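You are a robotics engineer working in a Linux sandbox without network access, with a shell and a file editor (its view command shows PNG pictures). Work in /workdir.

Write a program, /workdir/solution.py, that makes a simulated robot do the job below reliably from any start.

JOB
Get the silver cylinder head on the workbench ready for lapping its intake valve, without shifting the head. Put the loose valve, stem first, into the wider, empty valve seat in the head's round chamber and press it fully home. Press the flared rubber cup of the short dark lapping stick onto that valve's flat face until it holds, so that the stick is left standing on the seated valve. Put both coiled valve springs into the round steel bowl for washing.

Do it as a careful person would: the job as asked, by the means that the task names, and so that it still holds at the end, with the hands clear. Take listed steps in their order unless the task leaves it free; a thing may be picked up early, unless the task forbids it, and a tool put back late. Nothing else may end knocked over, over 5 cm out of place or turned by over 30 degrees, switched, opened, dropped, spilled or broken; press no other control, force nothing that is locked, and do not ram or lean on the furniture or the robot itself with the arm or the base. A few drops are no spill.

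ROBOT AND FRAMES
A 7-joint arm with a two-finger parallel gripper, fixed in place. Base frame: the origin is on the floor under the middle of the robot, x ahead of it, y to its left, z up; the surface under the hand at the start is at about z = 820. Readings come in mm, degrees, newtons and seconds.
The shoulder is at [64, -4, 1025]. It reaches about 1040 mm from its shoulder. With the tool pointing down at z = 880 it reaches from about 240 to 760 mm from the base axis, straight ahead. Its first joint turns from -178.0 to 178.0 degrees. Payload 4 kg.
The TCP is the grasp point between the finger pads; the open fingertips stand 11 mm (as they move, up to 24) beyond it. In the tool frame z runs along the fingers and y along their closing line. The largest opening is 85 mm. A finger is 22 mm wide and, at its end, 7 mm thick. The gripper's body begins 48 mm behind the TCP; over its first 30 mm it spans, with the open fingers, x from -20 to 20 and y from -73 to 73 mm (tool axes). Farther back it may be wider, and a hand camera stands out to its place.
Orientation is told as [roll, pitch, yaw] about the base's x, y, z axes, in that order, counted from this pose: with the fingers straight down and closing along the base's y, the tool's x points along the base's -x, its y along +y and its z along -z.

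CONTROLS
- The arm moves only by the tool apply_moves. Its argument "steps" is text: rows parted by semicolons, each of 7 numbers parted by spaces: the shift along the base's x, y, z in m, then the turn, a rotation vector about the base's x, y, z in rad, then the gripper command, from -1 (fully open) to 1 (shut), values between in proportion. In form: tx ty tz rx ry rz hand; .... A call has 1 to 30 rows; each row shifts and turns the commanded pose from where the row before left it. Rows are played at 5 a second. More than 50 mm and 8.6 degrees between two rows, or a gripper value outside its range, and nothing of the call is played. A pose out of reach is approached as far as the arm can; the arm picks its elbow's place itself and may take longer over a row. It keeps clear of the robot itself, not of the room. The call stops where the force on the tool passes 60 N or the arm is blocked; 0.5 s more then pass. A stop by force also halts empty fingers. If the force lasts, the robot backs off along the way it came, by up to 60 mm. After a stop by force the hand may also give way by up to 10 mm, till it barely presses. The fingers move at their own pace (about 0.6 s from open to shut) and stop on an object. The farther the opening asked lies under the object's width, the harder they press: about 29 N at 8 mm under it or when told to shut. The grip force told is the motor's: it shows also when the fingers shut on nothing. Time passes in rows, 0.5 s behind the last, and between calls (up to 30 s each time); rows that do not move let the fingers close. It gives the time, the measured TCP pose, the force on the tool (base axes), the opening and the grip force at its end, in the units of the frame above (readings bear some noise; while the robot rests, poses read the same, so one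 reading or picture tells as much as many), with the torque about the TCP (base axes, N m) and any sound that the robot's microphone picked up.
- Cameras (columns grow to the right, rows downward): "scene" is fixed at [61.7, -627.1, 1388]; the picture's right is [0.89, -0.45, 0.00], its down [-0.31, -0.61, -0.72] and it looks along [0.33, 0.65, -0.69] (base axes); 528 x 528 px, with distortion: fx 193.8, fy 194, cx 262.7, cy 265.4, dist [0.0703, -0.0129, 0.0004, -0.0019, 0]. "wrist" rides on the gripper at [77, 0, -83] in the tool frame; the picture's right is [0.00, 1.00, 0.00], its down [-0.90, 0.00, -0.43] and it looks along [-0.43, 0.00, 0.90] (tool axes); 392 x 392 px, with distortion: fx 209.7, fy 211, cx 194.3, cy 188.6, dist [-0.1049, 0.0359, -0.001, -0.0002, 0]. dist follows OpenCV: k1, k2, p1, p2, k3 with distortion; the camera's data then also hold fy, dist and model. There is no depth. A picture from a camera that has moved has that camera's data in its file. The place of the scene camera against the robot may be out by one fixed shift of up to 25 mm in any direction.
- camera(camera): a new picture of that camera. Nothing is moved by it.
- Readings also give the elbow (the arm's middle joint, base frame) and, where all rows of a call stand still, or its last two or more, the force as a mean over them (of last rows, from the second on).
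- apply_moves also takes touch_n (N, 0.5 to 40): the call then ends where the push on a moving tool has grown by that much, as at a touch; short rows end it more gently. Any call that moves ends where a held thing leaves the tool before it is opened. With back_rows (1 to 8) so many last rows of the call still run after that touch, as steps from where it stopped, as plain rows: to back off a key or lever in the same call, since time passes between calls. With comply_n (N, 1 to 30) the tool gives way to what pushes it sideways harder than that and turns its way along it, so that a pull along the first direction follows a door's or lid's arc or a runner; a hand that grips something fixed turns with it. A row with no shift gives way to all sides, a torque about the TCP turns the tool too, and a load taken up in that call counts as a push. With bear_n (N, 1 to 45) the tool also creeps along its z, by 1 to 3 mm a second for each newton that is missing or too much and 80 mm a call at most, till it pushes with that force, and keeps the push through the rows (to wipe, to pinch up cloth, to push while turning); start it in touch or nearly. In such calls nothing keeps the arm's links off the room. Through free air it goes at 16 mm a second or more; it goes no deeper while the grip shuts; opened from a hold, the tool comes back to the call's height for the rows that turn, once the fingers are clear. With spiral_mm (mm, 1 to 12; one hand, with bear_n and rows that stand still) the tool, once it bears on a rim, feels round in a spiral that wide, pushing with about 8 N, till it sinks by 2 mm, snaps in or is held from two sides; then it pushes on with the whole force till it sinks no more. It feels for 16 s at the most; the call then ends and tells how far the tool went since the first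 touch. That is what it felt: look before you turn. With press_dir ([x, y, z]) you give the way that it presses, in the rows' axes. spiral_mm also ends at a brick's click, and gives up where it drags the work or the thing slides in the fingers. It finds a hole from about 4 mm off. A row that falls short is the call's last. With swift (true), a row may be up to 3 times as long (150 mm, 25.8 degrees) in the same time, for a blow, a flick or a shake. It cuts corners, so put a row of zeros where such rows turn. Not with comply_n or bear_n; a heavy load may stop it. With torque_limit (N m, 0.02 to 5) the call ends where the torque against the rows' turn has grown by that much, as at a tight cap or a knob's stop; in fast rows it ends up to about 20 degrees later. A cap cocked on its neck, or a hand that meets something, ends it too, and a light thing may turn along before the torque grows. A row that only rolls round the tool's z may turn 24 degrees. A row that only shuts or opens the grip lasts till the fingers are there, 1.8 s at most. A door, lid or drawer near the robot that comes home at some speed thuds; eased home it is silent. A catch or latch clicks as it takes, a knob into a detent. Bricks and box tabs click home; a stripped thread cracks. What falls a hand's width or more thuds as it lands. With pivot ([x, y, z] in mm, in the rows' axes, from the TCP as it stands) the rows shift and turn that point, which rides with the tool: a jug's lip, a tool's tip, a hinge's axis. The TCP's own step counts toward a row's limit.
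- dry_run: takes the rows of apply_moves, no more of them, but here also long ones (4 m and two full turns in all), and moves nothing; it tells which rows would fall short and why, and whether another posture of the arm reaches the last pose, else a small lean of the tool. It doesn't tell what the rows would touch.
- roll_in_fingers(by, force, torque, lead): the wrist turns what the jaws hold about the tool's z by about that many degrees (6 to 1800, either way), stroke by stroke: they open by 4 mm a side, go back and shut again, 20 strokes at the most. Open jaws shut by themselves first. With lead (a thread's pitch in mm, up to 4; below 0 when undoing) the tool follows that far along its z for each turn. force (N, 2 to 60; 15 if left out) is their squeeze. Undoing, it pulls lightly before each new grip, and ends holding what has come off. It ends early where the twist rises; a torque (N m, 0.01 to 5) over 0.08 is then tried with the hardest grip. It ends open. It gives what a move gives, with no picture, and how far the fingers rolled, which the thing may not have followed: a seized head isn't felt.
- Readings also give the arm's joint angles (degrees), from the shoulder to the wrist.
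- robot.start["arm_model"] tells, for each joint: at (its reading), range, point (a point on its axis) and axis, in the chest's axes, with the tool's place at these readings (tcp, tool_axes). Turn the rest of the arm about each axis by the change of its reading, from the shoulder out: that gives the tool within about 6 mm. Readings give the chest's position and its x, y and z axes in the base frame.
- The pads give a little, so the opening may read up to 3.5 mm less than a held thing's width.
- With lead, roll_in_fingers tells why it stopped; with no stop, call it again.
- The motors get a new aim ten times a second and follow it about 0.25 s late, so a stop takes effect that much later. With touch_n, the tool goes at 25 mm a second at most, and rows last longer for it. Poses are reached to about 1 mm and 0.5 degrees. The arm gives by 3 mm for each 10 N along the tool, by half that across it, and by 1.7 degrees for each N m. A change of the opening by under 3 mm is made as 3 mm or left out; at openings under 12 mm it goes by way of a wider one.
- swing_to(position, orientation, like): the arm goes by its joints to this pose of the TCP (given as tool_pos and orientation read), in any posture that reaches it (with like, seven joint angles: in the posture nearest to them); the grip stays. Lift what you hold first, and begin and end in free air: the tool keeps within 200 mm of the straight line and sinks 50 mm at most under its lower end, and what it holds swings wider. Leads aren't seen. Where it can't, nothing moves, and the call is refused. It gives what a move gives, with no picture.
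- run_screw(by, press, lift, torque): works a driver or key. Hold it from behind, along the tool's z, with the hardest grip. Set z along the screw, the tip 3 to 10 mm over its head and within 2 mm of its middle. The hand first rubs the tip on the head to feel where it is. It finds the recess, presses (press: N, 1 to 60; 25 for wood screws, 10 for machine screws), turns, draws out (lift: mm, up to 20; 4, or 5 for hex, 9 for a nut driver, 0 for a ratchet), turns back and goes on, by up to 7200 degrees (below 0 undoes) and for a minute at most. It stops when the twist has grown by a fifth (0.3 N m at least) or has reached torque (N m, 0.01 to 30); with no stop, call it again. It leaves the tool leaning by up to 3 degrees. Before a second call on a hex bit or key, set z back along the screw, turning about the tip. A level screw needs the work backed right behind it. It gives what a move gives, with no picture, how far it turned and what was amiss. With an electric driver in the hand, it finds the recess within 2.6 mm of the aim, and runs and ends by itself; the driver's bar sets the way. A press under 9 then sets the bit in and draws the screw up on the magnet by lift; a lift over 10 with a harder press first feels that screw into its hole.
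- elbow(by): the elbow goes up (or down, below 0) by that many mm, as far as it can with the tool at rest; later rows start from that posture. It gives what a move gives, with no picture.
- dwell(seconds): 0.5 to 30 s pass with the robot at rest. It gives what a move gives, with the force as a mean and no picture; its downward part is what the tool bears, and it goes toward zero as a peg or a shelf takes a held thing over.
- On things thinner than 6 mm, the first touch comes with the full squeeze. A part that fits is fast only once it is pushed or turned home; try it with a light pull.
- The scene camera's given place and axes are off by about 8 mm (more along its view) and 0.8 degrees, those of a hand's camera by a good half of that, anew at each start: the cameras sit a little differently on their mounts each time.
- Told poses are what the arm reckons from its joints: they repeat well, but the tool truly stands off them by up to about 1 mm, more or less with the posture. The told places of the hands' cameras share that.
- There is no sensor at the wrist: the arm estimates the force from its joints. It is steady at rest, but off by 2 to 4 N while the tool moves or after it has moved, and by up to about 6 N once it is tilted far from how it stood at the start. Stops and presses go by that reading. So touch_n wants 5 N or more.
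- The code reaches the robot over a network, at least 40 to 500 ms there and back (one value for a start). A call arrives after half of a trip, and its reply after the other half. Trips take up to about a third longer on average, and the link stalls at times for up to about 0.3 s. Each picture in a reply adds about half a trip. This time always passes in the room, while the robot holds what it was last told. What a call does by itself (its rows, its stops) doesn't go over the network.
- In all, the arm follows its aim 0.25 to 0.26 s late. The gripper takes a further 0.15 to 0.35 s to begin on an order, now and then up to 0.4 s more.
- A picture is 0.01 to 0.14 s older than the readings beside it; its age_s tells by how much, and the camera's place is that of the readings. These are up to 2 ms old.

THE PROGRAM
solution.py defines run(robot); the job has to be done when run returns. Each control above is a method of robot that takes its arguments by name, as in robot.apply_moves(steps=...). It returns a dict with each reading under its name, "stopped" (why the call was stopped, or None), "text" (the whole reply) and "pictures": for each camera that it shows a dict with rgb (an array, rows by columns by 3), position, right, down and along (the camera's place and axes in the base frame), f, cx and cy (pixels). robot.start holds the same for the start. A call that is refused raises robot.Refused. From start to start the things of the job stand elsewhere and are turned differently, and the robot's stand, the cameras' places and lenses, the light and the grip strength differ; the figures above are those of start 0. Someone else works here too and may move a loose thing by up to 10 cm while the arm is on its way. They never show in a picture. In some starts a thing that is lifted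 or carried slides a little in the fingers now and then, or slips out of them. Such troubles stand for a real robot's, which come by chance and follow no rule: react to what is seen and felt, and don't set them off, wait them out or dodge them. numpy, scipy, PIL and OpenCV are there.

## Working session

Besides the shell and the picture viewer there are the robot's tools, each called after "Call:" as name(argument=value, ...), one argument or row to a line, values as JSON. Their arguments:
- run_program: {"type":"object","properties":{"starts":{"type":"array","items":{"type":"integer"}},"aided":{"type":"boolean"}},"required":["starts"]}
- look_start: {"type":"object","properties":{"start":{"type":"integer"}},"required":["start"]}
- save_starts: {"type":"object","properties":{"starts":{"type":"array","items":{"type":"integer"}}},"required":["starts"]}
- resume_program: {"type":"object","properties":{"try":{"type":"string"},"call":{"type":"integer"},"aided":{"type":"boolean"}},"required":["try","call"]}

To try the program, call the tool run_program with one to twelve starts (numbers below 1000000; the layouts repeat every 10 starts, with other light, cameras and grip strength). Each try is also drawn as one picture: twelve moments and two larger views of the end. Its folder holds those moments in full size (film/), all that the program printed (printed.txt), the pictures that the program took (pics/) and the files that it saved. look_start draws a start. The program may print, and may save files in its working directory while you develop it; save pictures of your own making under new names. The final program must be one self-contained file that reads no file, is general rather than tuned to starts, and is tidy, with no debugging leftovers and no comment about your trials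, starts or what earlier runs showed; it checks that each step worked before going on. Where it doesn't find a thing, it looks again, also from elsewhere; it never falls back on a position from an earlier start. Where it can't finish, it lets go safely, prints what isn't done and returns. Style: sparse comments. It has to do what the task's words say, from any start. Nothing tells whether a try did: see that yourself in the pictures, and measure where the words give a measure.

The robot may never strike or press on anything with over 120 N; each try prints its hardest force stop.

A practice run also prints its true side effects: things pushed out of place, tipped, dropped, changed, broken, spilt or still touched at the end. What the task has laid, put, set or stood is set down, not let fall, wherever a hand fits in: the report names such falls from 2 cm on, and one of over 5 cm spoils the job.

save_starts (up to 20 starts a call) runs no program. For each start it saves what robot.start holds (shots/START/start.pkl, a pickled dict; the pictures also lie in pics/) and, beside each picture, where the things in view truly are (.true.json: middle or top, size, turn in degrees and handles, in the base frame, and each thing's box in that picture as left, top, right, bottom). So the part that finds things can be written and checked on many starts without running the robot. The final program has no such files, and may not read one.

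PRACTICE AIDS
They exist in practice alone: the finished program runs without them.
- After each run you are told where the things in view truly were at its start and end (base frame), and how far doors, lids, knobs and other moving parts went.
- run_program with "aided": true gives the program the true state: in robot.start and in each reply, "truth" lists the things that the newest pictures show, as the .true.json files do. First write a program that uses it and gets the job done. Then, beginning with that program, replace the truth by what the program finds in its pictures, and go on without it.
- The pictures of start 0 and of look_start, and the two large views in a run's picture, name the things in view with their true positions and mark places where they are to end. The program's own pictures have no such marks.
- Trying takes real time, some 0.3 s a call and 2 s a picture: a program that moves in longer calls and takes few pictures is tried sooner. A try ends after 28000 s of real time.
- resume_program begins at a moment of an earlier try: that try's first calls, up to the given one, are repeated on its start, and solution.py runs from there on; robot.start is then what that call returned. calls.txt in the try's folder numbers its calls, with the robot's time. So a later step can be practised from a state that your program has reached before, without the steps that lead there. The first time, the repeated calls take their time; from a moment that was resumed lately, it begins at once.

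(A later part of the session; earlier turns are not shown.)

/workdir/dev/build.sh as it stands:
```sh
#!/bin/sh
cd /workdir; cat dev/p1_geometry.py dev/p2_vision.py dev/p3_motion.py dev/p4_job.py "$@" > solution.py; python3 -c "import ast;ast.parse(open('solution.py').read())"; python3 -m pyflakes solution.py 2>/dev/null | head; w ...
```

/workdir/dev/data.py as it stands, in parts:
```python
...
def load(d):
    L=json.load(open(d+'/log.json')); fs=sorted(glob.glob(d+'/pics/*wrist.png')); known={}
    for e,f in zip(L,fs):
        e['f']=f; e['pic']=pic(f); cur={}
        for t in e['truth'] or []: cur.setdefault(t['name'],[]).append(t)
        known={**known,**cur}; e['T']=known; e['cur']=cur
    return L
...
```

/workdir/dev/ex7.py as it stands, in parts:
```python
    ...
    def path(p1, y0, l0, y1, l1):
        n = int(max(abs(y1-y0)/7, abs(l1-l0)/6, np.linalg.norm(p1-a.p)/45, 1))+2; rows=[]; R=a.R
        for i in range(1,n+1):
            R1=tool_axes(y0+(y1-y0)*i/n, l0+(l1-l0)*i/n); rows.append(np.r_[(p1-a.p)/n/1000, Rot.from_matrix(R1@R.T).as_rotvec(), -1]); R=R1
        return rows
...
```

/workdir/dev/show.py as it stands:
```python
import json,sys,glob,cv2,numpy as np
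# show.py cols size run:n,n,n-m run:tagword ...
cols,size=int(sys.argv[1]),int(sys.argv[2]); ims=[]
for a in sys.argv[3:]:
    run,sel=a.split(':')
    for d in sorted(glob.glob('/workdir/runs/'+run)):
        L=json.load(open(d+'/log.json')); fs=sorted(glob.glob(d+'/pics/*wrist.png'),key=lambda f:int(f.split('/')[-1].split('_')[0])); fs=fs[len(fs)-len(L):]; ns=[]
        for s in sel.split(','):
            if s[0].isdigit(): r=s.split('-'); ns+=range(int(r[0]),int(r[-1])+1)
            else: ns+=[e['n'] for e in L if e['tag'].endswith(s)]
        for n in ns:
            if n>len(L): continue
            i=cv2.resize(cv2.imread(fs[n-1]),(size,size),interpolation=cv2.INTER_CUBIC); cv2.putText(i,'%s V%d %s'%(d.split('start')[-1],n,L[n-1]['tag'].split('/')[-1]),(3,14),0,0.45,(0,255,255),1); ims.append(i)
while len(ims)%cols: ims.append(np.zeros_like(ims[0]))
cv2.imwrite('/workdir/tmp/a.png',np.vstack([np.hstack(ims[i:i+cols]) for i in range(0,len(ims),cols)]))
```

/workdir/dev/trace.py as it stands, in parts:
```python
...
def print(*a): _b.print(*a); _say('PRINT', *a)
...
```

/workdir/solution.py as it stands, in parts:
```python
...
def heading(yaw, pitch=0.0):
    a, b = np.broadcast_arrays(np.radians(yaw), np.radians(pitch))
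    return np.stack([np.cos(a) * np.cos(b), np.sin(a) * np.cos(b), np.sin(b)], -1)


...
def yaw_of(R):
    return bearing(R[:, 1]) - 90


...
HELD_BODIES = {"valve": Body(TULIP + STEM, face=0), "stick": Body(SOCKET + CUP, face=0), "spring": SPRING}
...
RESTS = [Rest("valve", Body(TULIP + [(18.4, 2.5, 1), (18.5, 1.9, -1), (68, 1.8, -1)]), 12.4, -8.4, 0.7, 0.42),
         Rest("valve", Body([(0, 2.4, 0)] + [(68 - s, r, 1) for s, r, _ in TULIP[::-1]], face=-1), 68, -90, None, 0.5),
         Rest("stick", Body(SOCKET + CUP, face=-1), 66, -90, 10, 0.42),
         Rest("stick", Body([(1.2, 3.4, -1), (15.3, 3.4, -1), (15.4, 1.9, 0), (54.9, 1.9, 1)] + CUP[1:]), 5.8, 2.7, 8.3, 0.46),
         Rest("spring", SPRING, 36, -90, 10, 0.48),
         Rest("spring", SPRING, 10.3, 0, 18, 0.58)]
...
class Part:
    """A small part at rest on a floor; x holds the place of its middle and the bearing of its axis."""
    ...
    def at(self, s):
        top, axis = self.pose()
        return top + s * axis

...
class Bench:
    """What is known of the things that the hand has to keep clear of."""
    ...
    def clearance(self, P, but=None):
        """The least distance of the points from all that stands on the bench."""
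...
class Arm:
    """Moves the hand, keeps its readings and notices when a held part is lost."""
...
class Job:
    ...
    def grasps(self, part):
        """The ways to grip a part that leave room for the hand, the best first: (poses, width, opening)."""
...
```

```bash
cd /workdir; dev/build.sh; tail -40 runs/026_start157/trace.txt; echo; tail -40 runs/026_start156/trace.txt
```

```text
1343 solution.py
 642.2 put_aside
 642.2 PRINT recover: no clear way there
 642.2 wash_springs
 642.2  look_into_bowl
 642.2    = rough_bowls [] -> []
 642.2    = sweep 460 -18 [40, 13, -14, -41] -> []
 642.2    = rough_bowls [] -> []
 642.2    = sweep 560 -42 [-45, -20, 5, 30, 55] -> []
 642.2    = rough_bowls [] -> []
 642.2    = sweep 380 -12 [75, 45, 15, -15, -45, -70] -> []
 642.2    = rough_bowls [] -> []
 642.2 PRINT wash_springs: the bowl is not to be found
 642.2 put_aside
 642.2 PRINT recover: no clear way there
 642.2 wash_springs
 642.2  look_into_bowl
 642.2    = rough_bowls [] -> []
 642.2    = sweep 460 -18 [40, 13, -14, -41] -> []
 642.2    = rough_bowls [] -> []
 642.2    = sweep 560 -42 [-45, -20, 5, 30, 55] -> []
 642.2    = rough_bowls [] -> []
 642.2    = sweep 380 -12 [75, 45, 15, -15, -45, -70] -> []
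 642.2    = rough_bowls [] -> []
 642.2 PRINT wash_springs: the bowl is not to be found
 642.2 put_aside
 642.2 PRINT recover: no clear way there
 642.2 wash_springs
 642.2  look_into_bowl
 642.2    = rough_bowls [] -> []
 642.2    = sweep 460 -18 [40, 13, -14, -41] -> []
 642.2    = rough_bowls [] -> []
 642.2    = sweep 560 -42 [-45, -20, 5, 30, 55] -> []
 642.2    = rough_bowls [] -> []
 642.2    = sweep 380 -12 [75, 45, 15, -15, -45, -70] -> []
 642.2    = rough_bowls [] -> []
 642.2 PRINT wash_springs: the bowl is not to be found
 642.2 put_aside
 642.2 PRINT recover: no clear way there
 642.2 PRINT Not done: putting both springs into the bowl
 642.2 PRINT cpu 129 pics 68

 356.8   grasp <spring/S [ 390.2 -570.   840.     0. ] 0.47 err[ 0.2  0.  -0. ]>
 367.4    fit [V53] <spring/S [ 390.6 -570.2  840.     0. ] 0.14 err[ 0.6 -0.2 -0. ]>
 369.2     = grip 40.50 -> None 40.70 [ 388.7 -568.7  909.2] R(120,-12.1)
 372.9     = feel [ 389.37 -568.05  862.67] R(120,-12.0) 8 5 -> False [ 389.9 -567.9  862.7] [0.80, 0.80, 0.30]
 376.3     = grip 0 -> None 20.70 [ 388.7 -567.7  859.3] R(120,-11.8)
 378.3    = grasp -> True
 378.3  lower_into_bowl
 383.5    = rough_bowls [V54] 0.15 [ 332.5  -168.57  879.     -0.  ] -> [[ 332.5  -168.57  879.      0.  ]]
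 383.5   set_down [ 348.02 -177.44  861.3 ] R(149,-11.8) 31.70
 387.5     = feel [ 348.02 -177.44  869.3 ] R(149,-11.8) 7 5 -> False [ 348.8 -177.4  869.7] [0.20, 0.70, -0.20]
 390.2     = feel [ 348.02 -177.44  858.3 ] R(149,-11.8) 5 1.20 -> True [ 347.8 -177.5  860.9] [-0.60, 0.90, 1.30]
 392.0     = grip 31.70 -> None 31.50 [ 347.8 -177.5  860.9] R(149,-11.7)
 393.9  look_into_bowl
 400.3    = bowl_in V56 [ 332.5  -168.57  879.     -0.  ] -> [ 332.47 -168.68  879.     -0.  ]
 400.3    = candidates spring [V55, V56] [ 332.47 -168.68  879.     -0.  ] -> [<spring/S [ 347.2 -178.4  842.     0. ] 0.20 err[-2.8  0.6 -0. ]>, <spring/S [ 459.9 -329.5  838.     0. ] -0.08 err[ 109.9 -150.5   -4. ]>, <spring/L0 [ 315.2 -230.8  830.3  162.4] -0.13 err[-34.8 -51.8 -11.7]>]
 400.3   = look_into_bowl -> [<spring/S [ 347.2 -178.4  842.     0. ] 0.20 err[-2.8  0.6 -0. ]>]
 400.3  fetch spring
 400.3   inspect spring [ 390.24 -569.96  840.  ]
 412.9     = find_tray [V57, V58] [ 390.24 -569.96  840.  ] -> None [ 400.2  -509.59  864.     95.6 ]
 412.9     = candidates spring [V57, V58] [ 390.24 -569.96  840.  ] -> [<spring/S [ 378.1 -535.   840.     0. ] 0.46 err[ 0.1  0.  -0. ]>, <spring/S [ 359.2 -616.   840.     0. ] -0.09 err[-18.8 -81.   -0. ]>, <spring/L0 [ 425.8 -608.9  832.3    5.1] -0.20 err[ 47.8 -73.9  -7.7]>]
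 412.9    = inspect -> [<spring/S [ 378.1 -535.   840.     0. ] 0.46 err[ 0.1  0.  -0. ]>]
 412.9   grasp <spring/S [ 378.1 -535.   840.     0. ] 0.46 err[ 0.1  0.  -0. ]>
 425.4    fit [V59] <spring/S [ 378.9 -534.8  840.     0. ] 0.29 err[ 0.9  0.2 -0. ]>
 427.2     = grip 40.50 -> None 40.70 [ 375.9 -534.3  910.9] R(166,-12.2)
 431.0     = feel [ 376.45 -534.16  862.67] R(166,-12.0) 8 5 -> False [ 376.5 -534.4  862.8] [0.30, 1.00, 0.40]
 434.3     = grip 0 -> None 21.20 [ 376.5 -534.3  860.2] R(166,-11.8)
 436.4    = grasp -> True
 436.4  lower_into_bowl
 441.7    = rough_bowls [V60] 0.15 [ 332.47 -168.68  879.     -0.  ] -> [[ 330.47 -168.68  879.      0.  ]]
 441.7   set_down [ 312.26 -156.91  862.2 ] R(148,-11.8) 32.20
 445.7     = feel [ 312.26 -156.91  870.2 ] R(148,-11.8) 7 5 -> False [ 312.4 -157.7  870. ] [-0.40, 0.10, -0.80]
 448.6     = feel [ 312.26 -156.91  859.2 ] R(148,-11.8) 5 1.20 -> True [ 312.3 -156.8  861.7] [0.00, 0.10, 0.20]
 450.5     = grip 32.20 -> None 32.00 [ 312.3 -156.8  861.8] R(149,-12.0)
 452.7  look_into_bowl
 459.4    = bowl_in V62 [ 332.47 -168.68  879.     -0.  ] -> [ 332.32 -168.77  879.     -0.  ]
 459.4    = candidates spring [V61, V62] [ 332.32 -168.77  879.     -0.  ] -> [<spring/S [ 315.1 -158.8  842.     0. ] 0.49 err[ 0.1  0.2 -0. ]>, <spring/S [ 347.2 -178.5  842.     0. ] 0.20 err[-2.8  0.5 -0. ]>, <spring/S [ 461.7 -330.3  838.     0. ] -0.09 err[ 111.7 -151.3   -4. ]>]
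 459.4   = look_into_bowl -> [<spring/S [ 315.1 -158.8  842.     0. ] 0.49 err[ 0.1  0.2 -0. ]>, <spring/S [ 347.2 -178.5  842.     0. ] 0.20 err[-2.8  0.5 -0. ]>]
 459.4  = wash_springs -> True
 459.4 PRINT Not done: seating the valve, standing the stick on the valve
 459.4 PRINT cpu 104 pics 62
```

Call:
run_program(
  starts=[200,201,202,203],
  aided=false,
)

```text
start 200: the program ran to its end; ended at 450 s after 237 calls; force stops 0; side effects: none; picture: runs/027_start200/film.png
truly, at the start (base frame, mm): intake valve middle [571.0, -403.0, 827.0], turned 105.0 degrees; valve spring middle [390.0, -620.0, 840.0], turned 90.0 degrees; steel wash bowl middle [309.0, -171.0, 850.0], turned -26.0 degrees; valve spring middle [378.0, -585.0, 840.0], turned 130.0 degrees; oil can middle [280.0, 50.0, 913.0], turned -110.0 degrees; exhaust valve middle [523.0, -217.0, 867.0], turned -180.0 degrees; wire brush middle [492.0, 9.0, 828.0], turned 70.0 degrees; cylinder head middle [534.0, -235.0, 865.0], turned -180.0 degrees; valve paste tube middle [620.0, -80.0, 829.0], turned 115.0 degrees; tube cap middle [628.0, -109.0, 830.0], turned 115.0 degrees; funnel middle [300.0, 260.0, 882.0], turned 90.0 degrees
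truly, at the end (base frame, mm): intake valve middle [523.0, -243.0, 867.0], turned 18.0 degrees; valve spring middle [327.0, -181.0, 842.0], turned 133.0 degrees; steel wash bowl middle [309.0, -171.0, 850.0], turned -26.0 degrees; valve spring middle [291.0, -160.0, 842.0], turned -128.0 degrees; oil can middle [280.0, 50.0, 913.0], turned -110.0 degrees; lapping stick middle [523.0, -243.0, 935.0], turned 94.0 degrees; exhaust valve middle [523.0, -217.0, 867.0], turned -180.0 degrees; cylinder head middle [534.0, -235.0, 865.0], turned -180.0 degrees; wire brush middle [492.0, 9.0, 828.0], turned 70.0 degrees; spring retainer middle [390.0, -500.0, 826.0], turned 90.0 degrees; valve paste tube middle [620.0, -80.0, 829.0], turned 115.0 degrees
All done.

start 201: the program ran to its end; ended at 400 s after 215 calls; force stops 0; side effects: none; picture: runs/027_start201/film.png
truly, at the start (base frame, mm): intake valve middle [688.0, 190.0, 827.0], turned 150.0 degrees; valve spring middle [714.0, -92.0, 840.0], turned 135.0 degrees; steel wash bowl middle [393.0, 21.0, 850.0], turned 74.0 degrees; valve spring middle [681.0, -76.0, 840.0], turned 175.0 degrees; oil can middle [163.0, 304.0, 913.0], turned -65.0 degrees; wire brush middle [341.0, 424.0, 828.0], turned 115.0 degrees; exhaust valve middle [524.0, 287.0, 867.0], turned -135.0 degrees; funnel middle [28.0, 467.0, 882.0], turned 135.0 degrees; cylinder head middle [544.0, 282.0, 865.0], turned -135.0 degrees
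truly, at the end (base frame, mm): valve spring middle [413.0, 22.0, 842.0], turned 148.0 degrees; steel wash bowl middle [393.0, 21.0, 850.0], turned 74.0 degrees; valve spring middle [372.0, 22.0, 842.0], turned 162.0 degrees; spring retainer middle [629.0, -7.0, 826.0], turned 135.0 degrees; lapping stick middle [542.0, 268.0, 935.0], turned 142.0 degrees; steel valve tray middle [679.0, -42.0, 842.0], turned 141.0 degrees; spring retainer middle [672.0, -7.0, 826.0], turned 135.0 degrees; oil can middle [163.0, 304.0, 913.0], turned -65.0 degrees; cylinder head middle [544.0, 282.0, 865.0], turned -135.0 degrees
All done.

start 202: the program ran to its end; ended at 387 s after 222 calls; force stops 0; side effects: none; picture: runs/027_start202/film.png
truly, at the start (base frame, mm): intake valve middle [688.0, 190.0, 827.0], turned 150.0 degrees; valve spring middle [714.0, -92.0, 840.0], turned 135.0 degrees; steel wash bowl middle [395.0, 109.0, 850.0], turned -70.0 degrees; valve spring middle [681.0, -76.0, 840.0], turned 175.0 degrees; oil can middle [163.0, 304.0, 913.0], turned -65.0 degrees; exhaust valve middle [524.0, 287.0, 867.0], turned -135.0 degrees; cylinder head middle [544.0, 282.0, 865.0], turned -135.0 degrees; wire brush middle [341.0, 424.0, 828.0], turned 115.0 degrees
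truly, at the end (base frame, mm): intake valve middle [542.0, 268.0, 868.0], turned 82.0 degrees; valve spring middle [413.0, 120.0, 842.0], turned 163.0 degrees; steel wash bowl middle [395.0, 109.0, 850.0], turned -70.0 degrees; valve spring middle [375.0, 99.0, 842.0], turned 164.0 degrees; lapping stick middle [542.0, 269.0, 935.0], turned 141.0 degrees; exhaust valve middle [524.0, 287.0, 867.0], turned -135.0 degrees; cylinder head middle [544.0, 282.0, 865.0], turned -135.0 degrees; oil can middle [163.0, 304.0, 913.0], turned -65.0 degrees; spring retainer middle [629.0, -7.0, 826.0], turned 135.0 degrees; spring retainer middle [672.0, -7.0, 826.0], turned 135.0 degrees; steel valve tray middle [679.0, -42.0, 842.0], turned 141.0 degrees; wire brush middle [341.0, 424.0, 828.0], turned 115.0 degrees
truly, parts that move: left workbench drawer slides from 0 (shut) to 320 (open) mm: 0 at the start, 0 to 0 on the way, 0 at the end
All done.

start 203: the program ran to its end; ended at 428 s after 250 calls; force stops 0; side effects: none; picture: runs/027_start203/film.png
truly, at the start (base frame, mm): intake valve middle [724.0, 225.0, 827.0], turned 150.0 degrees; valve spring middle [750.0, -57.0, 840.0], turned 135.0 degrees; steel wash bowl middle [441.0, 149.0, 850.0], turned -130.0 degrees; valve spring middle [716.0, -40.0, 840.0], turned 175.0 degrees; oil can middle [198.0, 340.0, 913.0], turned -65.0 degrees; exhaust valve middle [559.0, 322.0, 867.0], turned -135.0 degrees; cylinder head middle [579.0, 317.0, 865.0], turned -135.0 degrees
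truly, at the end (base frame, mm): intake valve middle [578.0, 304.0, 868.0], turned 77.0 degrees; valve spring middle [422.0, 140.0, 842.0], turned 162.0 degrees; steel wash bowl middle [441.0, 149.0, 850.0], turned -130.0 degrees; valve spring middle [458.0, 161.0, 842.0], turned -180.0 degrees; lapping stick middle [577.0, 304.0, 935.0], turned 142.0 degrees; exhaust valve middle [559.0, 322.0, 867.0], turned -135.0 degrees; cylinder head middle [579.0, 317.0, 865.0], turned -135.0 degrees; oil can middle [198.0, 340.0, 913.0], turned -65.0 degrees; spring retainer middle [665.0, 28.0, 826.0], turned 135.0 degrees; spring retainer middle [707.0, 28.0, 826.0], turned 135.0 degrees; steel valve tray middle [714.0, -7.0, 842.0], turned 141.0 degrees; wire brush middle [377.0, 460.0, 828.0], turned 115.0 degrees
All done.
```

```bash
cd /workdir; grep -n "LET FALL" -A45 runs/026_start156/trace.txt | cut -c1-230 | head -60; python3 - <<'E'
import json
for r in ('026_start157',):
    L=json.load(open(f'runs/{r}/log.json'))
    for e in L[::3]: print(e['n'],e['tag'][-30:],[round(q) for q in e['q']])
import pickle
s=pickle.load(open('shots/0/start.pkl','rb'))
for j in s['arm_model']['joints'] if 'joints' in s['arm_model'] else s['arm_model'].items(): print(j)
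print({k:v for k,v in s['arm_model'].items() if k!='joints'})
E
```

```text
27: 130.9  LET FALL valve [ 511.4 -201.9 1011.7]
28- 132.8   = grip 0 -> None 0.00 [ 511.4 -201.9 1011.7] R(39,54.3)
29- 132.8 PRINT seat_valve: the valve slipped out of the fingers
30- 132.8 seat_valve
31- 138.9    = refit_head [V19] -> [ 523.81 -179.95  910.29   -0.05]
32- 138.9   = seat_is_filled -> False
33- 138.9  fetch valve
34- 138.9   inspect valve [ 511.4 -201.9 1011.7]
35- 147.2     = candidates valve [V20, V21] [ 511.4 -201.9  840. ] -> []
36- 147.2    = inspect -> []
37- 175.5   on_head valve [V22, V23, V24, V25, V26, V27]
38- 175.5    = on_head -> [<valve/L-45 [ 510.2 -195.1  902.9    6.3] 0.00 err[ 0.2 -0.1 -2.1]>]
39- 175.5   grasp <valve/L-45 [ 510.2 -195.1  902.9    6.3] 0.00 err[ 0.2 -0.1 -2.1]>
40- 175.5   unwind
41- 198.5   grasp <valve/L-45 [ 510.2 -195.1  902.9    6.3] 0.00 err[ 0.2 -0.1 -2.1]>
42- 198.5   nudge <valve/L-45 [ 510.2 -195.1  902.9    6.3] 0.00 err[ 0.2 -0.1 -2.1]>
43- 198.5 PRINT seat_valve: the valve lies on the head where it cannot be gripped
44- 198.5 seat_valve
45- 201.8    = refit_head [V29] -> [ 523.68 -179.9   910.17   -0.07]
46- 201.8   = seat_is_filled -> False
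47- 201.8  fetch valve
48- 201.8   inspect valve [ 511.4 -201.9 1011.7]
49- 211.2     = candidates valve [V30, V31] [ 511.4 -201.9  840. ] -> []
50- 211.2    = inspect -> []
51- 240.4   on_head valve [V32, V33, V34, V35, V36, V37]
52- 240.4    = on_head -> [<valve/L-46 [ 509.8 -195.3  903.1    6.6] 0.00 err[-0.2 -0.3 -1.9]>]
53- 240.4   grasp <valve/L-46 [ 509.8 -195.3  903.1    6.6] 0.00 err[-0.2 -0.3 -1.9]>
54- 240.4   unwind
55- 262.6   grasp <valve/L-46 [ 509.8 -195.3  903.1    6.6] 0.00 err[-0.2 -0.3 -1.9]>
56- 262.6   nudge <valve/L-46 [ 509.8 -195.3  903.1    6.6] 0.00 err[-0.2 -0.3 -1.9]>
57- 262.6 PRINT seat_valve: the valve lies on the head where it cannot be gripped
58- 262.6 seat_valve
59- 266.1    = refit_head [V39] -> [ 523.86 -179.87  910.25   -0.15]
60- 266.1   = seat_is_filled -> False
61- 266.1  fetch valve
62- 266.1   inspect valve [ 511.4 -201.9 1011.7]
63- 275.5     = candidates valve [V40, V41] [ 511.4 -201.9  840. ] -> [<valve/L-8 [ 399.7 -137.4  827.4  -81.3] -0.27 err[-110.3   57.6  -77.6]>]
64- 275.5    = inspect -> []
65- 305.4   on_head valve [V42, V43, V44, V45, V46, V47]
66- 305.4    = on_head -> [<valve/L-46 [ 509.9 -195.2  903.1    5.7] 0.00 err[-0.1 -0.2 -1.9]>]
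67- 305.4   grasp <valve/L-46 [ 509.9 -195.2  903.1    5.7] 0.00 err[-0.1 -0.2 -1.9]>
68- 305.4   unwind
69- 328.0   grasp <valve/L-46 [ 509.9 -195.2  903.1    5.7] 0.00 err[-0.1 -0.2 -1.9]>
70- 328.0   nudge <valve/L-46 [ 509.9 -195.2  903.1    5.7] 0.00 err[-0.1 -0.2 -1.9]>
71- 328.0 PRINT seat_valve: the valve lies on the head where it cannot be gripped
72- 328.0 wash_springs
1 find_head/sweep [-9, 15, -61, 88, 18, 67, -14]
4 find_head/sweep [-64, 9, -26, 88, 6, 65, -5]
7 find_head [12, 35, 36, 79, 0, 70, -86]
10 find_head [-94, 16, -27, 128, -70, 49, 131]
13 seat_valve/fetch/inspect [-158, -28, -126, 95, -166, -39, 120]
16 seat_valve/line_up [-61, 32, 1, 95, -58, 74, -56]
19 seat_valve/seat_is_filled [-35, 12, -10, 108, 4, 38, -4]
22 at_valve/fetch/inspect/inspect [-3, -28, 62, 130, -19, 49, 80]
25 seat_valve/fetch/inspect [-154, 22, -85, 118, -23, 41, 77]
28 seat_valve/line_up [-99, 50, -60, 95, -23, 51, -79]
31 seat_valve/line_up [-94, 44, -57, 94, -21, 52, -85]
34 seat_valve/seat_is_filled [-75, 24, -67, 107, 38, 46, -35]
37 stand_stick/fetch/grasp [-38, 63, -36, 27, 33, 82, -8]
40 stand_stick/line_up [-52, 32, -45, 82, 27, 64, -21]
43 stand_stick/fetch [-12, 17, -68, 88, 21, 68, -18]
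46 stand_stick/fetch [-75, 11, -41, 88, 10, 65, -8]
49 stand_stick/fetch [-142, -17, -151, 126, -108, -46, 51]
52 stand_stick/line_up [-35, 27, -16, 83, 9, 60, -8]
55 wash_springs/look_into_bowl [-116, 48, -123, 115, -125, -88, 113]
58 wash_springs/fetch/inspect [-77, 55, -86, 86, -84, -99, 78]
61 wash_springs/fetch/inspect [-70, 62, -83, 28, -100, -108, 111]
64 wash_springs/look_into_bowl [-114, 51, -125, 115, -124, -92, 111]
67 wash_springs/fetch/inspect [-77, 54, -86, 86, -85, -99, 78]
('at', [42.96, 31.04, 94.06, 79.06, -31.67, 101.41, -135.15])
('range', [[-175.0, 175.0], [-126.0, 126.0], [-175.0, 175.0], [2.0, 145.0], [-175.0, 175.0], [-117.0, 117.0], [-175.0, 175.0]])
('point', [[60.0, 0.0, -128.4], [63.7, -3.9, 0.0], [147.4, 65.3, 180.2], [231.1, 142.7, 357.2], [380.3, 2.1, 395.3], [454.1, -70.9, 416.3], [454.3, -70.9, 248.8]])
('axis', [[0.0, 0.0, 1.0], [-0.6815, 0.7318, 0.0], [-0.3774, -0.3515, -0.8568], [0.6737, 0.5306, -0.5144], [-0.6955, 0.6906, -0.1984], [0.7046, 0.7096, 0.0002], [-0.0005, 0.0003, 1.0]])
('slides', [False, False, False, False, False, False, False])
('tcp', [454.4, -70.9, 106.8])
('tool_axes', [[-1.0, -0.0009, -0.0005], [-0.0009, 1.0, -0.0003], [0.0005, -0.0003, -1.0]])
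{'at': [42.96, 31.04, 94.06, 79.06, -31.67, 101.41, -135.15], 'range': [[-175.0, 175.0], [-126.0, 126.0], [-175.0, 175.0], [2.0, 145.0], [-175.0, 175.0], [-117.0, 117.0], [-175.0, 175.0]], 'point': [[60.0, 0.0, -128.4], [63.7, -3.9, 0.0], [147.4, 65.3, 180.2], [231.1, 142.7, 357.2], [380.3, 2.1, 395.3], [454.1, -70.9, 416.3], [454.3, -70.9, 248.8]], 'axis': [[0.0, 0.0, 1.0], [-0.6815, 0.7318, 0.0], [-0.3774, -0.3515, -0.8568], [0.6737, 0.5306, -0.5144], [-0.6955, 0.6906, -0.1984], [0.7046, 0.7096, 0.0002], [-0.0005, 0.0003, 1.0]], 'slides': [False, False, False, False, False, False, False], 'tcp': [454.4, -70.9, 106.8], 'tool_axes': [[-1.0, -0.0009, -0.0005], [-0.0009, 1.0, -0.0003], [0.0005, -0.0003, -1.0]]}
```

```bash
cd /workdir; python3 - <<'E'
import json,glob,pickle,numpy as np,cv2
s=pickle.load(open('shots/0/start.pkl','rb'));m=s['arm_model']
rng=np.array(m['range'])
def elbow(q):
    p=np.array(m['point'][3],float)
    for i in (2,1,0):
        R=cv2.Rodrigues(np.array(m['axis'][i])*np.radians(q[i]-m['at'][i]))[0]; p=m['point'][i]+R@(p-m['point'][i])
    return p+[0,0,1025]
for d in sorted(glob.glob('runs/02[2-6]*')):
    try: L=json.load(open(d+'/log.json'))
    except: continue
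    Q=np.array([e['q'] for e in L]); mar=np.minimum(Q-rng[:,0],rng[:,1]-Q); mar[:,3]=99
    E=np.array([elbow(q) for q in Q])
    neg=[e['n'] for e in L if e['q'][5]<10]
    print(d[5:],len(L),'minmargin',mar.min(0).round().astype(int),'elbow z',int(E[:,2].min()),'j6<10:',len(neg), neg[:1], L[neg[0]-1]['tag'][-25:] if neg else '')
E
```

```text
022_start50 131 minmargin [-1 21 10 99 22 10 -1] elbow z 920 j6<10: 94 [6] find_head
022_start51 41 minmargin [103  21  23  99  43  11   1] elbow z 922 j6<10: 24 [6] find_head
022_start52 41 minmargin [93 26 26 99 46 11  2] elbow z 960 j6<10: 18 [6] find_head
022_start53 44 minmargin [102  31  34  99  52  10   0] elbow z 995 j6<10: 21 [6] find_head
022_start54 41 minmargin [60 52 63 99 15 24  1] elbow z 1144 j6<10: 7 [6] find_head
022_start55 62 minmargin [34 52 95 99 95 15 51] elbow z 1139 j6<10: 2 [6] find_head
022_start56 41 minmargin [98 61 18 99 82 18 36] elbow z 1198 j6<10: 1 [6] find_head
022_start57 43 minmargin [39 26 37 99 45 18  1] elbow z 954 j6<10: 26 [6] find_head
022_start58 44 minmargin [95 61 23 99 87 16 37] elbow z 1198 j6<10: 1 [6] find_head
022_start59 44 minmargin [102  20  15  99  31  11   1] elbow z 914 j6<10: 24 [5] find_head
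022_start60 57 minmargin [52 23 27 99 19 18 -1] elbow z 932 j6<10: 15 [6] find_head
022_start63 44 minmargin [94 30 37 99 48 12  0] elbow z 988 j6<10: 18 [6] find_head
023_start70 171 minmargin [17 35 16 99 79  9 35] elbow z 1023 j6<10: 4 [6] find_head
023_start71 171 minmargin [79 59 86 99 88 23 73] elbow z 1188 j6<10: 5 [5] find_head
023_start73 171 minmargin [72 56 71 99 86 15 80] elbow z 1163 j6<10: 3 [6] find_head
023_start74 139 minmargin [54 62 17 99 86  9 67] elbow z 1200 j6<10: 7 [6] find_head
023_start75 126 minmargin [57 55 21 99 86  4  3] elbow z 1159 j6<10: 5 [6] find_head
023_start79 157 minmargin [75 37 19 99 35 10  0] elbow z 1037 j6<10: 44 [6] find_head
024_start100 39 minmargin [66 52 24 99 43 16 25] elbow z 1145 j6<10: 16 [6] find_head
024_start101 38 minmargin [16 37 78 99  6 10 -1] elbow z 1034 j6<10: 16 [5] find_head
024_start102 131 minmargin [ 80  56  74  99 111  27  64] elbow z 1177 j6<10: 1 [5] find_head
024_start103 39 minmargin [94 38 37 99 40  8  0] elbow z 1040 j6<10: 16 [6] find_head
024_start104 39 minmargin [95 68 92 99 98 26 38] elbow z 1242 j6<10: 1 [6] find_head
024_start105 39 minmargin [62 69  7 99 99 23 38] elbow z 1250 j6<10: 1 [6] find_head
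024_start106 39 minmargin [70 68 45 99 99 26 38] elbow z 1242 j6<10: 1 [6] find_head
024_start107 39 minmargin [60 43 59 99  1  6 -1] elbow z 1080 j6<10: 16 [6] find_head
024_start108 131 minmargin [38 60 38 99 93 14 38] elbow z 1189 j6<10: 1 [6] find_head
024_start109 48 minmargin [89 37 19 99 38  8  3] elbow z 1038 j6<10: 16 [5] find_head
024_start113 46 minmargin [96 39 39 99 55  8  0] elbow z 1051 j6<10: 19 [6] find_head
024_start123 39 minmargin [97 39 39 99 52  8  1] elbow z 1051 j6<10: 16 [6] find_head
025_start130 27 minmargin [ 92  65 105  99 110  28  66] elbow z 1224 j6<10: 1 [6] find_head
025_start131 26 minmargin [ 96  59 107  99 108  25  69] elbow z 1187 j6<10: 1 [5] find_head
025_start132 26 minmargin [ 95  59 106  99 106  27  67] elbow z 1187 j6<10: 1 [5] find_head
025_start133 26 minmargin [103  58 120  99 119  35  82] elbow z 1183 j6<10: 1 [5] find_head
025_start134 27 minmargin [114  70  99  99 106  30  65] elbow z 1254 j6<10: 1 [6] find_head
025_start135 27 minmargin [ 89  70 104  99 111  33  66] elbow z 1254 j6<10: 1 [6] find_head
025_start136 27 minmargin [116  69  97  99 105  29  64] elbow z 1252 j6<10: 1 [6] find_head
025_start137 24 minmargin [ 88  66 112  99 140  29  70] elbow z 1230 j6<10: 1 [6] find_head
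025_start138 27 minmargin [109  68  96  99 104  26  64] elbow z 1246 j6<10: 1 [6] find_head
025_start139 26 minmargin [ 96  59 107  99 108  27  68] elbow z 1185 j6<10: 1 [5] find_head
025_start140 27 minmargin [ 92  65 105  99 109  26  66] elbow z 1223 j6<10: 1 [6] find_head
025_start141 26 minmargin [103  60 118  99 120  28  79] elbow z 1193 j6<10: 1 [5] find_head
026_start150 96 minmargin [ 3 29 18 99  0 16  0] elbow z 975 j6<10: 44 [6] find_head
026_start151 63 minmargin [109  34  29  99  20   8   0] elbow z 1013 j6<10: 55 [5] find_head
026_start152 66 minmargin [107  34  31  99  22   8   0] elbow z 1019 j6<10: 58 [5] find_head
026_start153 79 minmargin [113  35  36  99  21   7   0] elbow z 1021 j6<10: 63 [5] find_head
026_start154 57 minmargin [  5  38  26  99 101  21  34] elbow z 1033 j6<10: 1 [6] find_head
026_start155 65 minmargin [24 66 17 99  1 25 38] elbow z 1240 j6<10: 8 [6] find_head
026_start156 62 minmargin [60 29 17 99 20 14 -1] elbow z 975 j6<10: 21 [6] find_head
026_start157 68 minmargin [15 37 24 99  0  9  0] elbow z 1034 j6<10: 21 [6] find_head
```

```bash
cd /workdir; grep -n "!!" runs/026_start157/trace.txt | cut -c1-330 | tail -8; grep -n "PRINT" runs/026_start157/trace.txt | head -8; tail -12 runs/026_start157/calls.txt | cut -c1-200; python3 - <<'E'
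import json
for r in ('026_start151','026_start154','025_start130'):
    L=json.load(open(f'runs/{r}/log.json'))
    for e in L[3:20]: print(e['n'],e['tag'][-20:],[round(q) for q in e['q']])
E
grep -h -A1 "unwind" runs/026_start15[56]/trace.txt | cut -c1-60 | head -30
```

```text
28: 136.7   !! [511.90, -252.50, 1012.70] [2.90, 0.10, -2.10] 32.40 [mean force: [2.74, 0.23, -2.12], heard: thud]
122: 500.5   !! [521.30, -242.30, 967.20] [0.90, -0.90, 1.10] 11.90 [heard: snap, stopped in row 10: the force on the tool changed by as much as was asked; the commanded pose now lies on the r]
171: 630.8    !! [424.30, -560.60, 910.60] [0.60, -1.30, -0.30] 40.80 [out of reach, approached as far as the arm can: row 1 (row 1: joint 7 at its end (1 is at the shoulder); short]
172: 631.7    !! [423.80, -560.90, 909.80] [-0.60, -0.50, -1.00] 40.80 [out of reach, approached as far as the arm can: row 1 (row 1: joint 7 at its end (1 is at the shoulder); short]
173: 632.6    !! [423.80, -560.80, 908.60] [-0.80, -0.20, -0.60] 40.80 [out of reach, approached as far as the arm can: row 1 (row 1: joint 7 at its end (1 is at the shoulder); short]
174: 635.3     !! [422.20, -563.60, 868.40] [1.50, -1.00, 0.60] 40.80 [out of reach, approached as far as the arm can: row 10 (row 10: joint 7 at its end (1 is at the shoulder); sho]
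177: 642.2    !! [424.30, -562.50, 863.00] [1.00, 0.00, -0.90] 20.00 [out of reach, approached as far as the arm can: row 1 (row 1: joint 7 at its end (1 is at the shoulder); short]
32: 138.8 PRINT seat_valve: the valve slipped out of the fingers
103: 396.6 PRINT stand_stick: the stick slipped out of the fingers
178: 642.2 PRINT wash_springs: the arm did not get where it was sent
180: 642.2 PRINT recover: no clear way there
190: 642.2 PRINT wash_springs: the bowl is not to be found
192: 642.2 PRINT recover: no clear way there
202: 642.2 PRINT wash_springs: the bowl is not to be found
204: 642.2 PRINT recover: no clear way there
551 693.2 s dry_run
552 693.4 s dry_run
553 693.7 s dry_run
554 693.9 s dry_run
555 694.1 s dry_run
556 694.4 s dry_run
557 694.7 s dry_run
558 694.9 s dry_run
559 695.2 s dry_run
560 695.4 s dry_run
561 695.7 s dry_run
562 695.9 s dry_run
4 find_head [8, 12, -26, 103, 9, 41, -7]
5 find_head [28, 11, -2, 130, 26, 0, -25]
6 find_head [65, 38, 35, 74, -1, 72, -85]
7 find_head [4, 37, -19, 72, -9, 73, 94]
8 find_head [33, 33, 5, 72, -3, 75, 3]
9 find_head [-47, 24, -46, 122, -63, 39, 123]
10 find_head [27, 29, -60, 123, -96, -81, 43]
11 valve/seat_is_filled [-20, 51, -96, 102, -111, -73, 125]
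12 _valve/fetch/inspect [-46, 78, -122, 96, -103, -78, 175]
13 _valve/fetch/inspect [4, 60, -84, 37, -103, -107, 106]
14 at_valve/fetch/grasp [-25, 73, -94, 94, -87, -74, 131]
15 seat_valve/line_up [-39, 79, -103, 86, -138, -62, 46]
16 seat_valve/line_up [-37, 78, -102, 87, -138, -60, 45]
17 seat_valve/line_up [-36, 78, -102, 87, -137, -59, 44]
18 valve/seat_is_filled [-17, 59, -105, 102, -104, -85, 120]
19 _valve/fetch/inspect [-46, 80, -131, 111, -108, -82, 168]
20 _valve/fetch/inspect [-1, 52, -87, 69, -116, -101, 89]
4 find_head/sweep [-40, 8, 1, 89, 0, 65, 1]
5 find_head [-29, 3, -8, 112, 1, 40, 0]
6 find_head [-32, 4, -10, 138, 3, -2, -2]
7 find_head [16, 30, 31, 85, 6, 68, -92]
8 find_head [-49, 30, -15, 84, -13, 69, 99]
9 find_head [-17, 25, 7, 84, -3, 71, 4]
10 find_head [-87, 15, -19, 129, -69, 55, 135]
11 find_head [-112, -88, -49, 129, -72, 65, 13]
12 valve/seat_is_filled [-146, -49, -73, 111, -66, 78, 64]
13 _valve/fetch/inspect [-143, -72, -59, 103, -68, 73, 7]
14 _valve/fetch/inspect [-170, -50, -80, 90, -69, 81, 52]
15 at_valve/fetch/grasp [-52, 32, -17, 101, 2, 22, 17]
16 seat_valve/line_up [-59, 31, 0, 97, -57, 74, -55]
17 seat_valve/line_up [-58, 31, -1, 98, -57, 73, -54]
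18 seat_valve/line_up [-57, 31, -1, 98, -58, 72, -56]
19 valve/seat_is_filled [-32, 9, -11, 112, 2, 38, -1]
20 valve/seat_is_filled [-32, 8, -11, 112, 3, 37, -2]
4 find_head/sweep [-66, 10, -30, 88, 7, 65, -6]
5 find_head [-58, 8, -35, 108, 9, 40, -7]
6 find_head [-30, 8, -2, 133, 31, -1, -30]
7 find_head [14, 35, 41, 81, -2, 69, -84]
8 find_head [-49, 32, -10, 79, -15, 71, 99]
9 find_head [-19, 28, 13, 81, -6, 72, 6]
10 fetch/inspect [-83, 22, -24, 97, -38, 46, 82]
11 fetch/inspect [-23, 46, 33, 42, -16, 89, -44]
12 fetch/grasp [-46, 34, -2, 95, -21, 27, 41]
13 line_up [-50, 32, 18, 96, -64, 81, -52]
14 line_up [-49, 32, 18, 96, -65, 79, -52]
15 line_up [-47, 32, 17, 96, -65, 78, -53]
16  [-20, 6, 7, 109, -2, 40, 2]
17  [9, 33, 30, 81, 4, 69, -90]
18  [-54, 33, -19, 79, -10, 70, 95]
19 fetch/inspect [-63, 31, -16, 81, -34, 49, 74]
20 fetch/inspect [29, 44, 70, 83, -18, 44, -34]
   0.0  unwind
  26.2   = sweep 460 -18 [40, 13, -14, -41] -> [V1, V2, V3, 
--
  97.6   unwind
 114.1   grasp <valve/L-8 [ 571.2 -352.8  827.3  -21.1] 0.32
--
 199.8   unwind
 218.1   grasp <valve/L1 [ 503.6 -195.2  911.4   -3. ] 0.00 
--
 265.1   unwind
 283.7   grasp <valve/L2 [ 503.5 -195.2  911.6   -3. ] 0.00 
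--
 330.4   unwind
 349.6   grasp <valve/L2 [ 503.5 -195.3  911.6   -2.6] 0.00 
--
   0.0  unwind
  22.4   = sweep 460 -18 [40, 13, -14, -41] -> [V1, V2, V3, 
--
 175.5   unwind
 198.5   grasp <valve/L-45 [ 510.2 -195.1  902.9    6.3] 0.0
--
 240.4   unwind
 262.6   grasp <valve/L-46 [ 509.8 -195.3  903.1    6.6] 0.0
--
 305.4   unwind
 328.0   grasp <valve/L-46 [ 509.9 -195.2  903.1    5.7] 0.0
```

```bash
cd /workdir; cat > tmp/g156.py <<'E'
import sys; sys.path.insert(0,'.')
from solution import *
import json
np.set_printoptions(precision=1,suppress=True)
class A: 
    held=None; opening=85
    points=Arm.points
for head,x,pitch,zm in (([523.8,-179.95,910.3,0],[510.2,-195.1,6.3],-45,902.9),([523.8,-179.95,910.3,0],[503.6,-195.2,-3],1,911.4)):
    b=Bench([61,-627,1388]); b.head=np.array(head); j=Job.__new__(Job); j.bench=b; j.arm=A()
    body=HELD_BODIES['valve']; rest=RESTS[0]
    rise=zm-heading(0,pitch)[2]*body.length/2-head[2]
    part=Part(rest._replace(body=body,pitch=pitch,rise=rise-1),x,head[2]+1); b.parts=[part]
    print('top',part.at(0),'end',part.at(68),[round(b.clearance(part.points()+r*Z,part),1) for r in (30,50,70)])
    for o in j.grasps(part)[:5]: print(o[0][1][0],round(yaw_of(o[0][1][1])),o[0][1][1][:,2]*10,o[1:])
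E
python3 tmp/g156.py; grep "refit_head" runs/026_start155/trace.txt | tail -1; python3 dev/show.py 4 330 026_start156:25-28 026_start155:on_head,seat_is_filled >/dev/null 2>&1; python3 dev/show.py 4 392 026_start156:19,25,26,27 026_start155:31,37,38,39
```

```text
top [ 486.4 -197.7  926.9] end [ 534.2 -192.5  878.8] [-2.7, 17.3, 37.3]
top [ 469.8 -193.4  910.8] end [ 537.6 -197.   912. ] [18.1, 38.1, 58.1]
 287.5    = refit_head [V39] -> [ 524.02 -180.59  909.83   -0.12]
```

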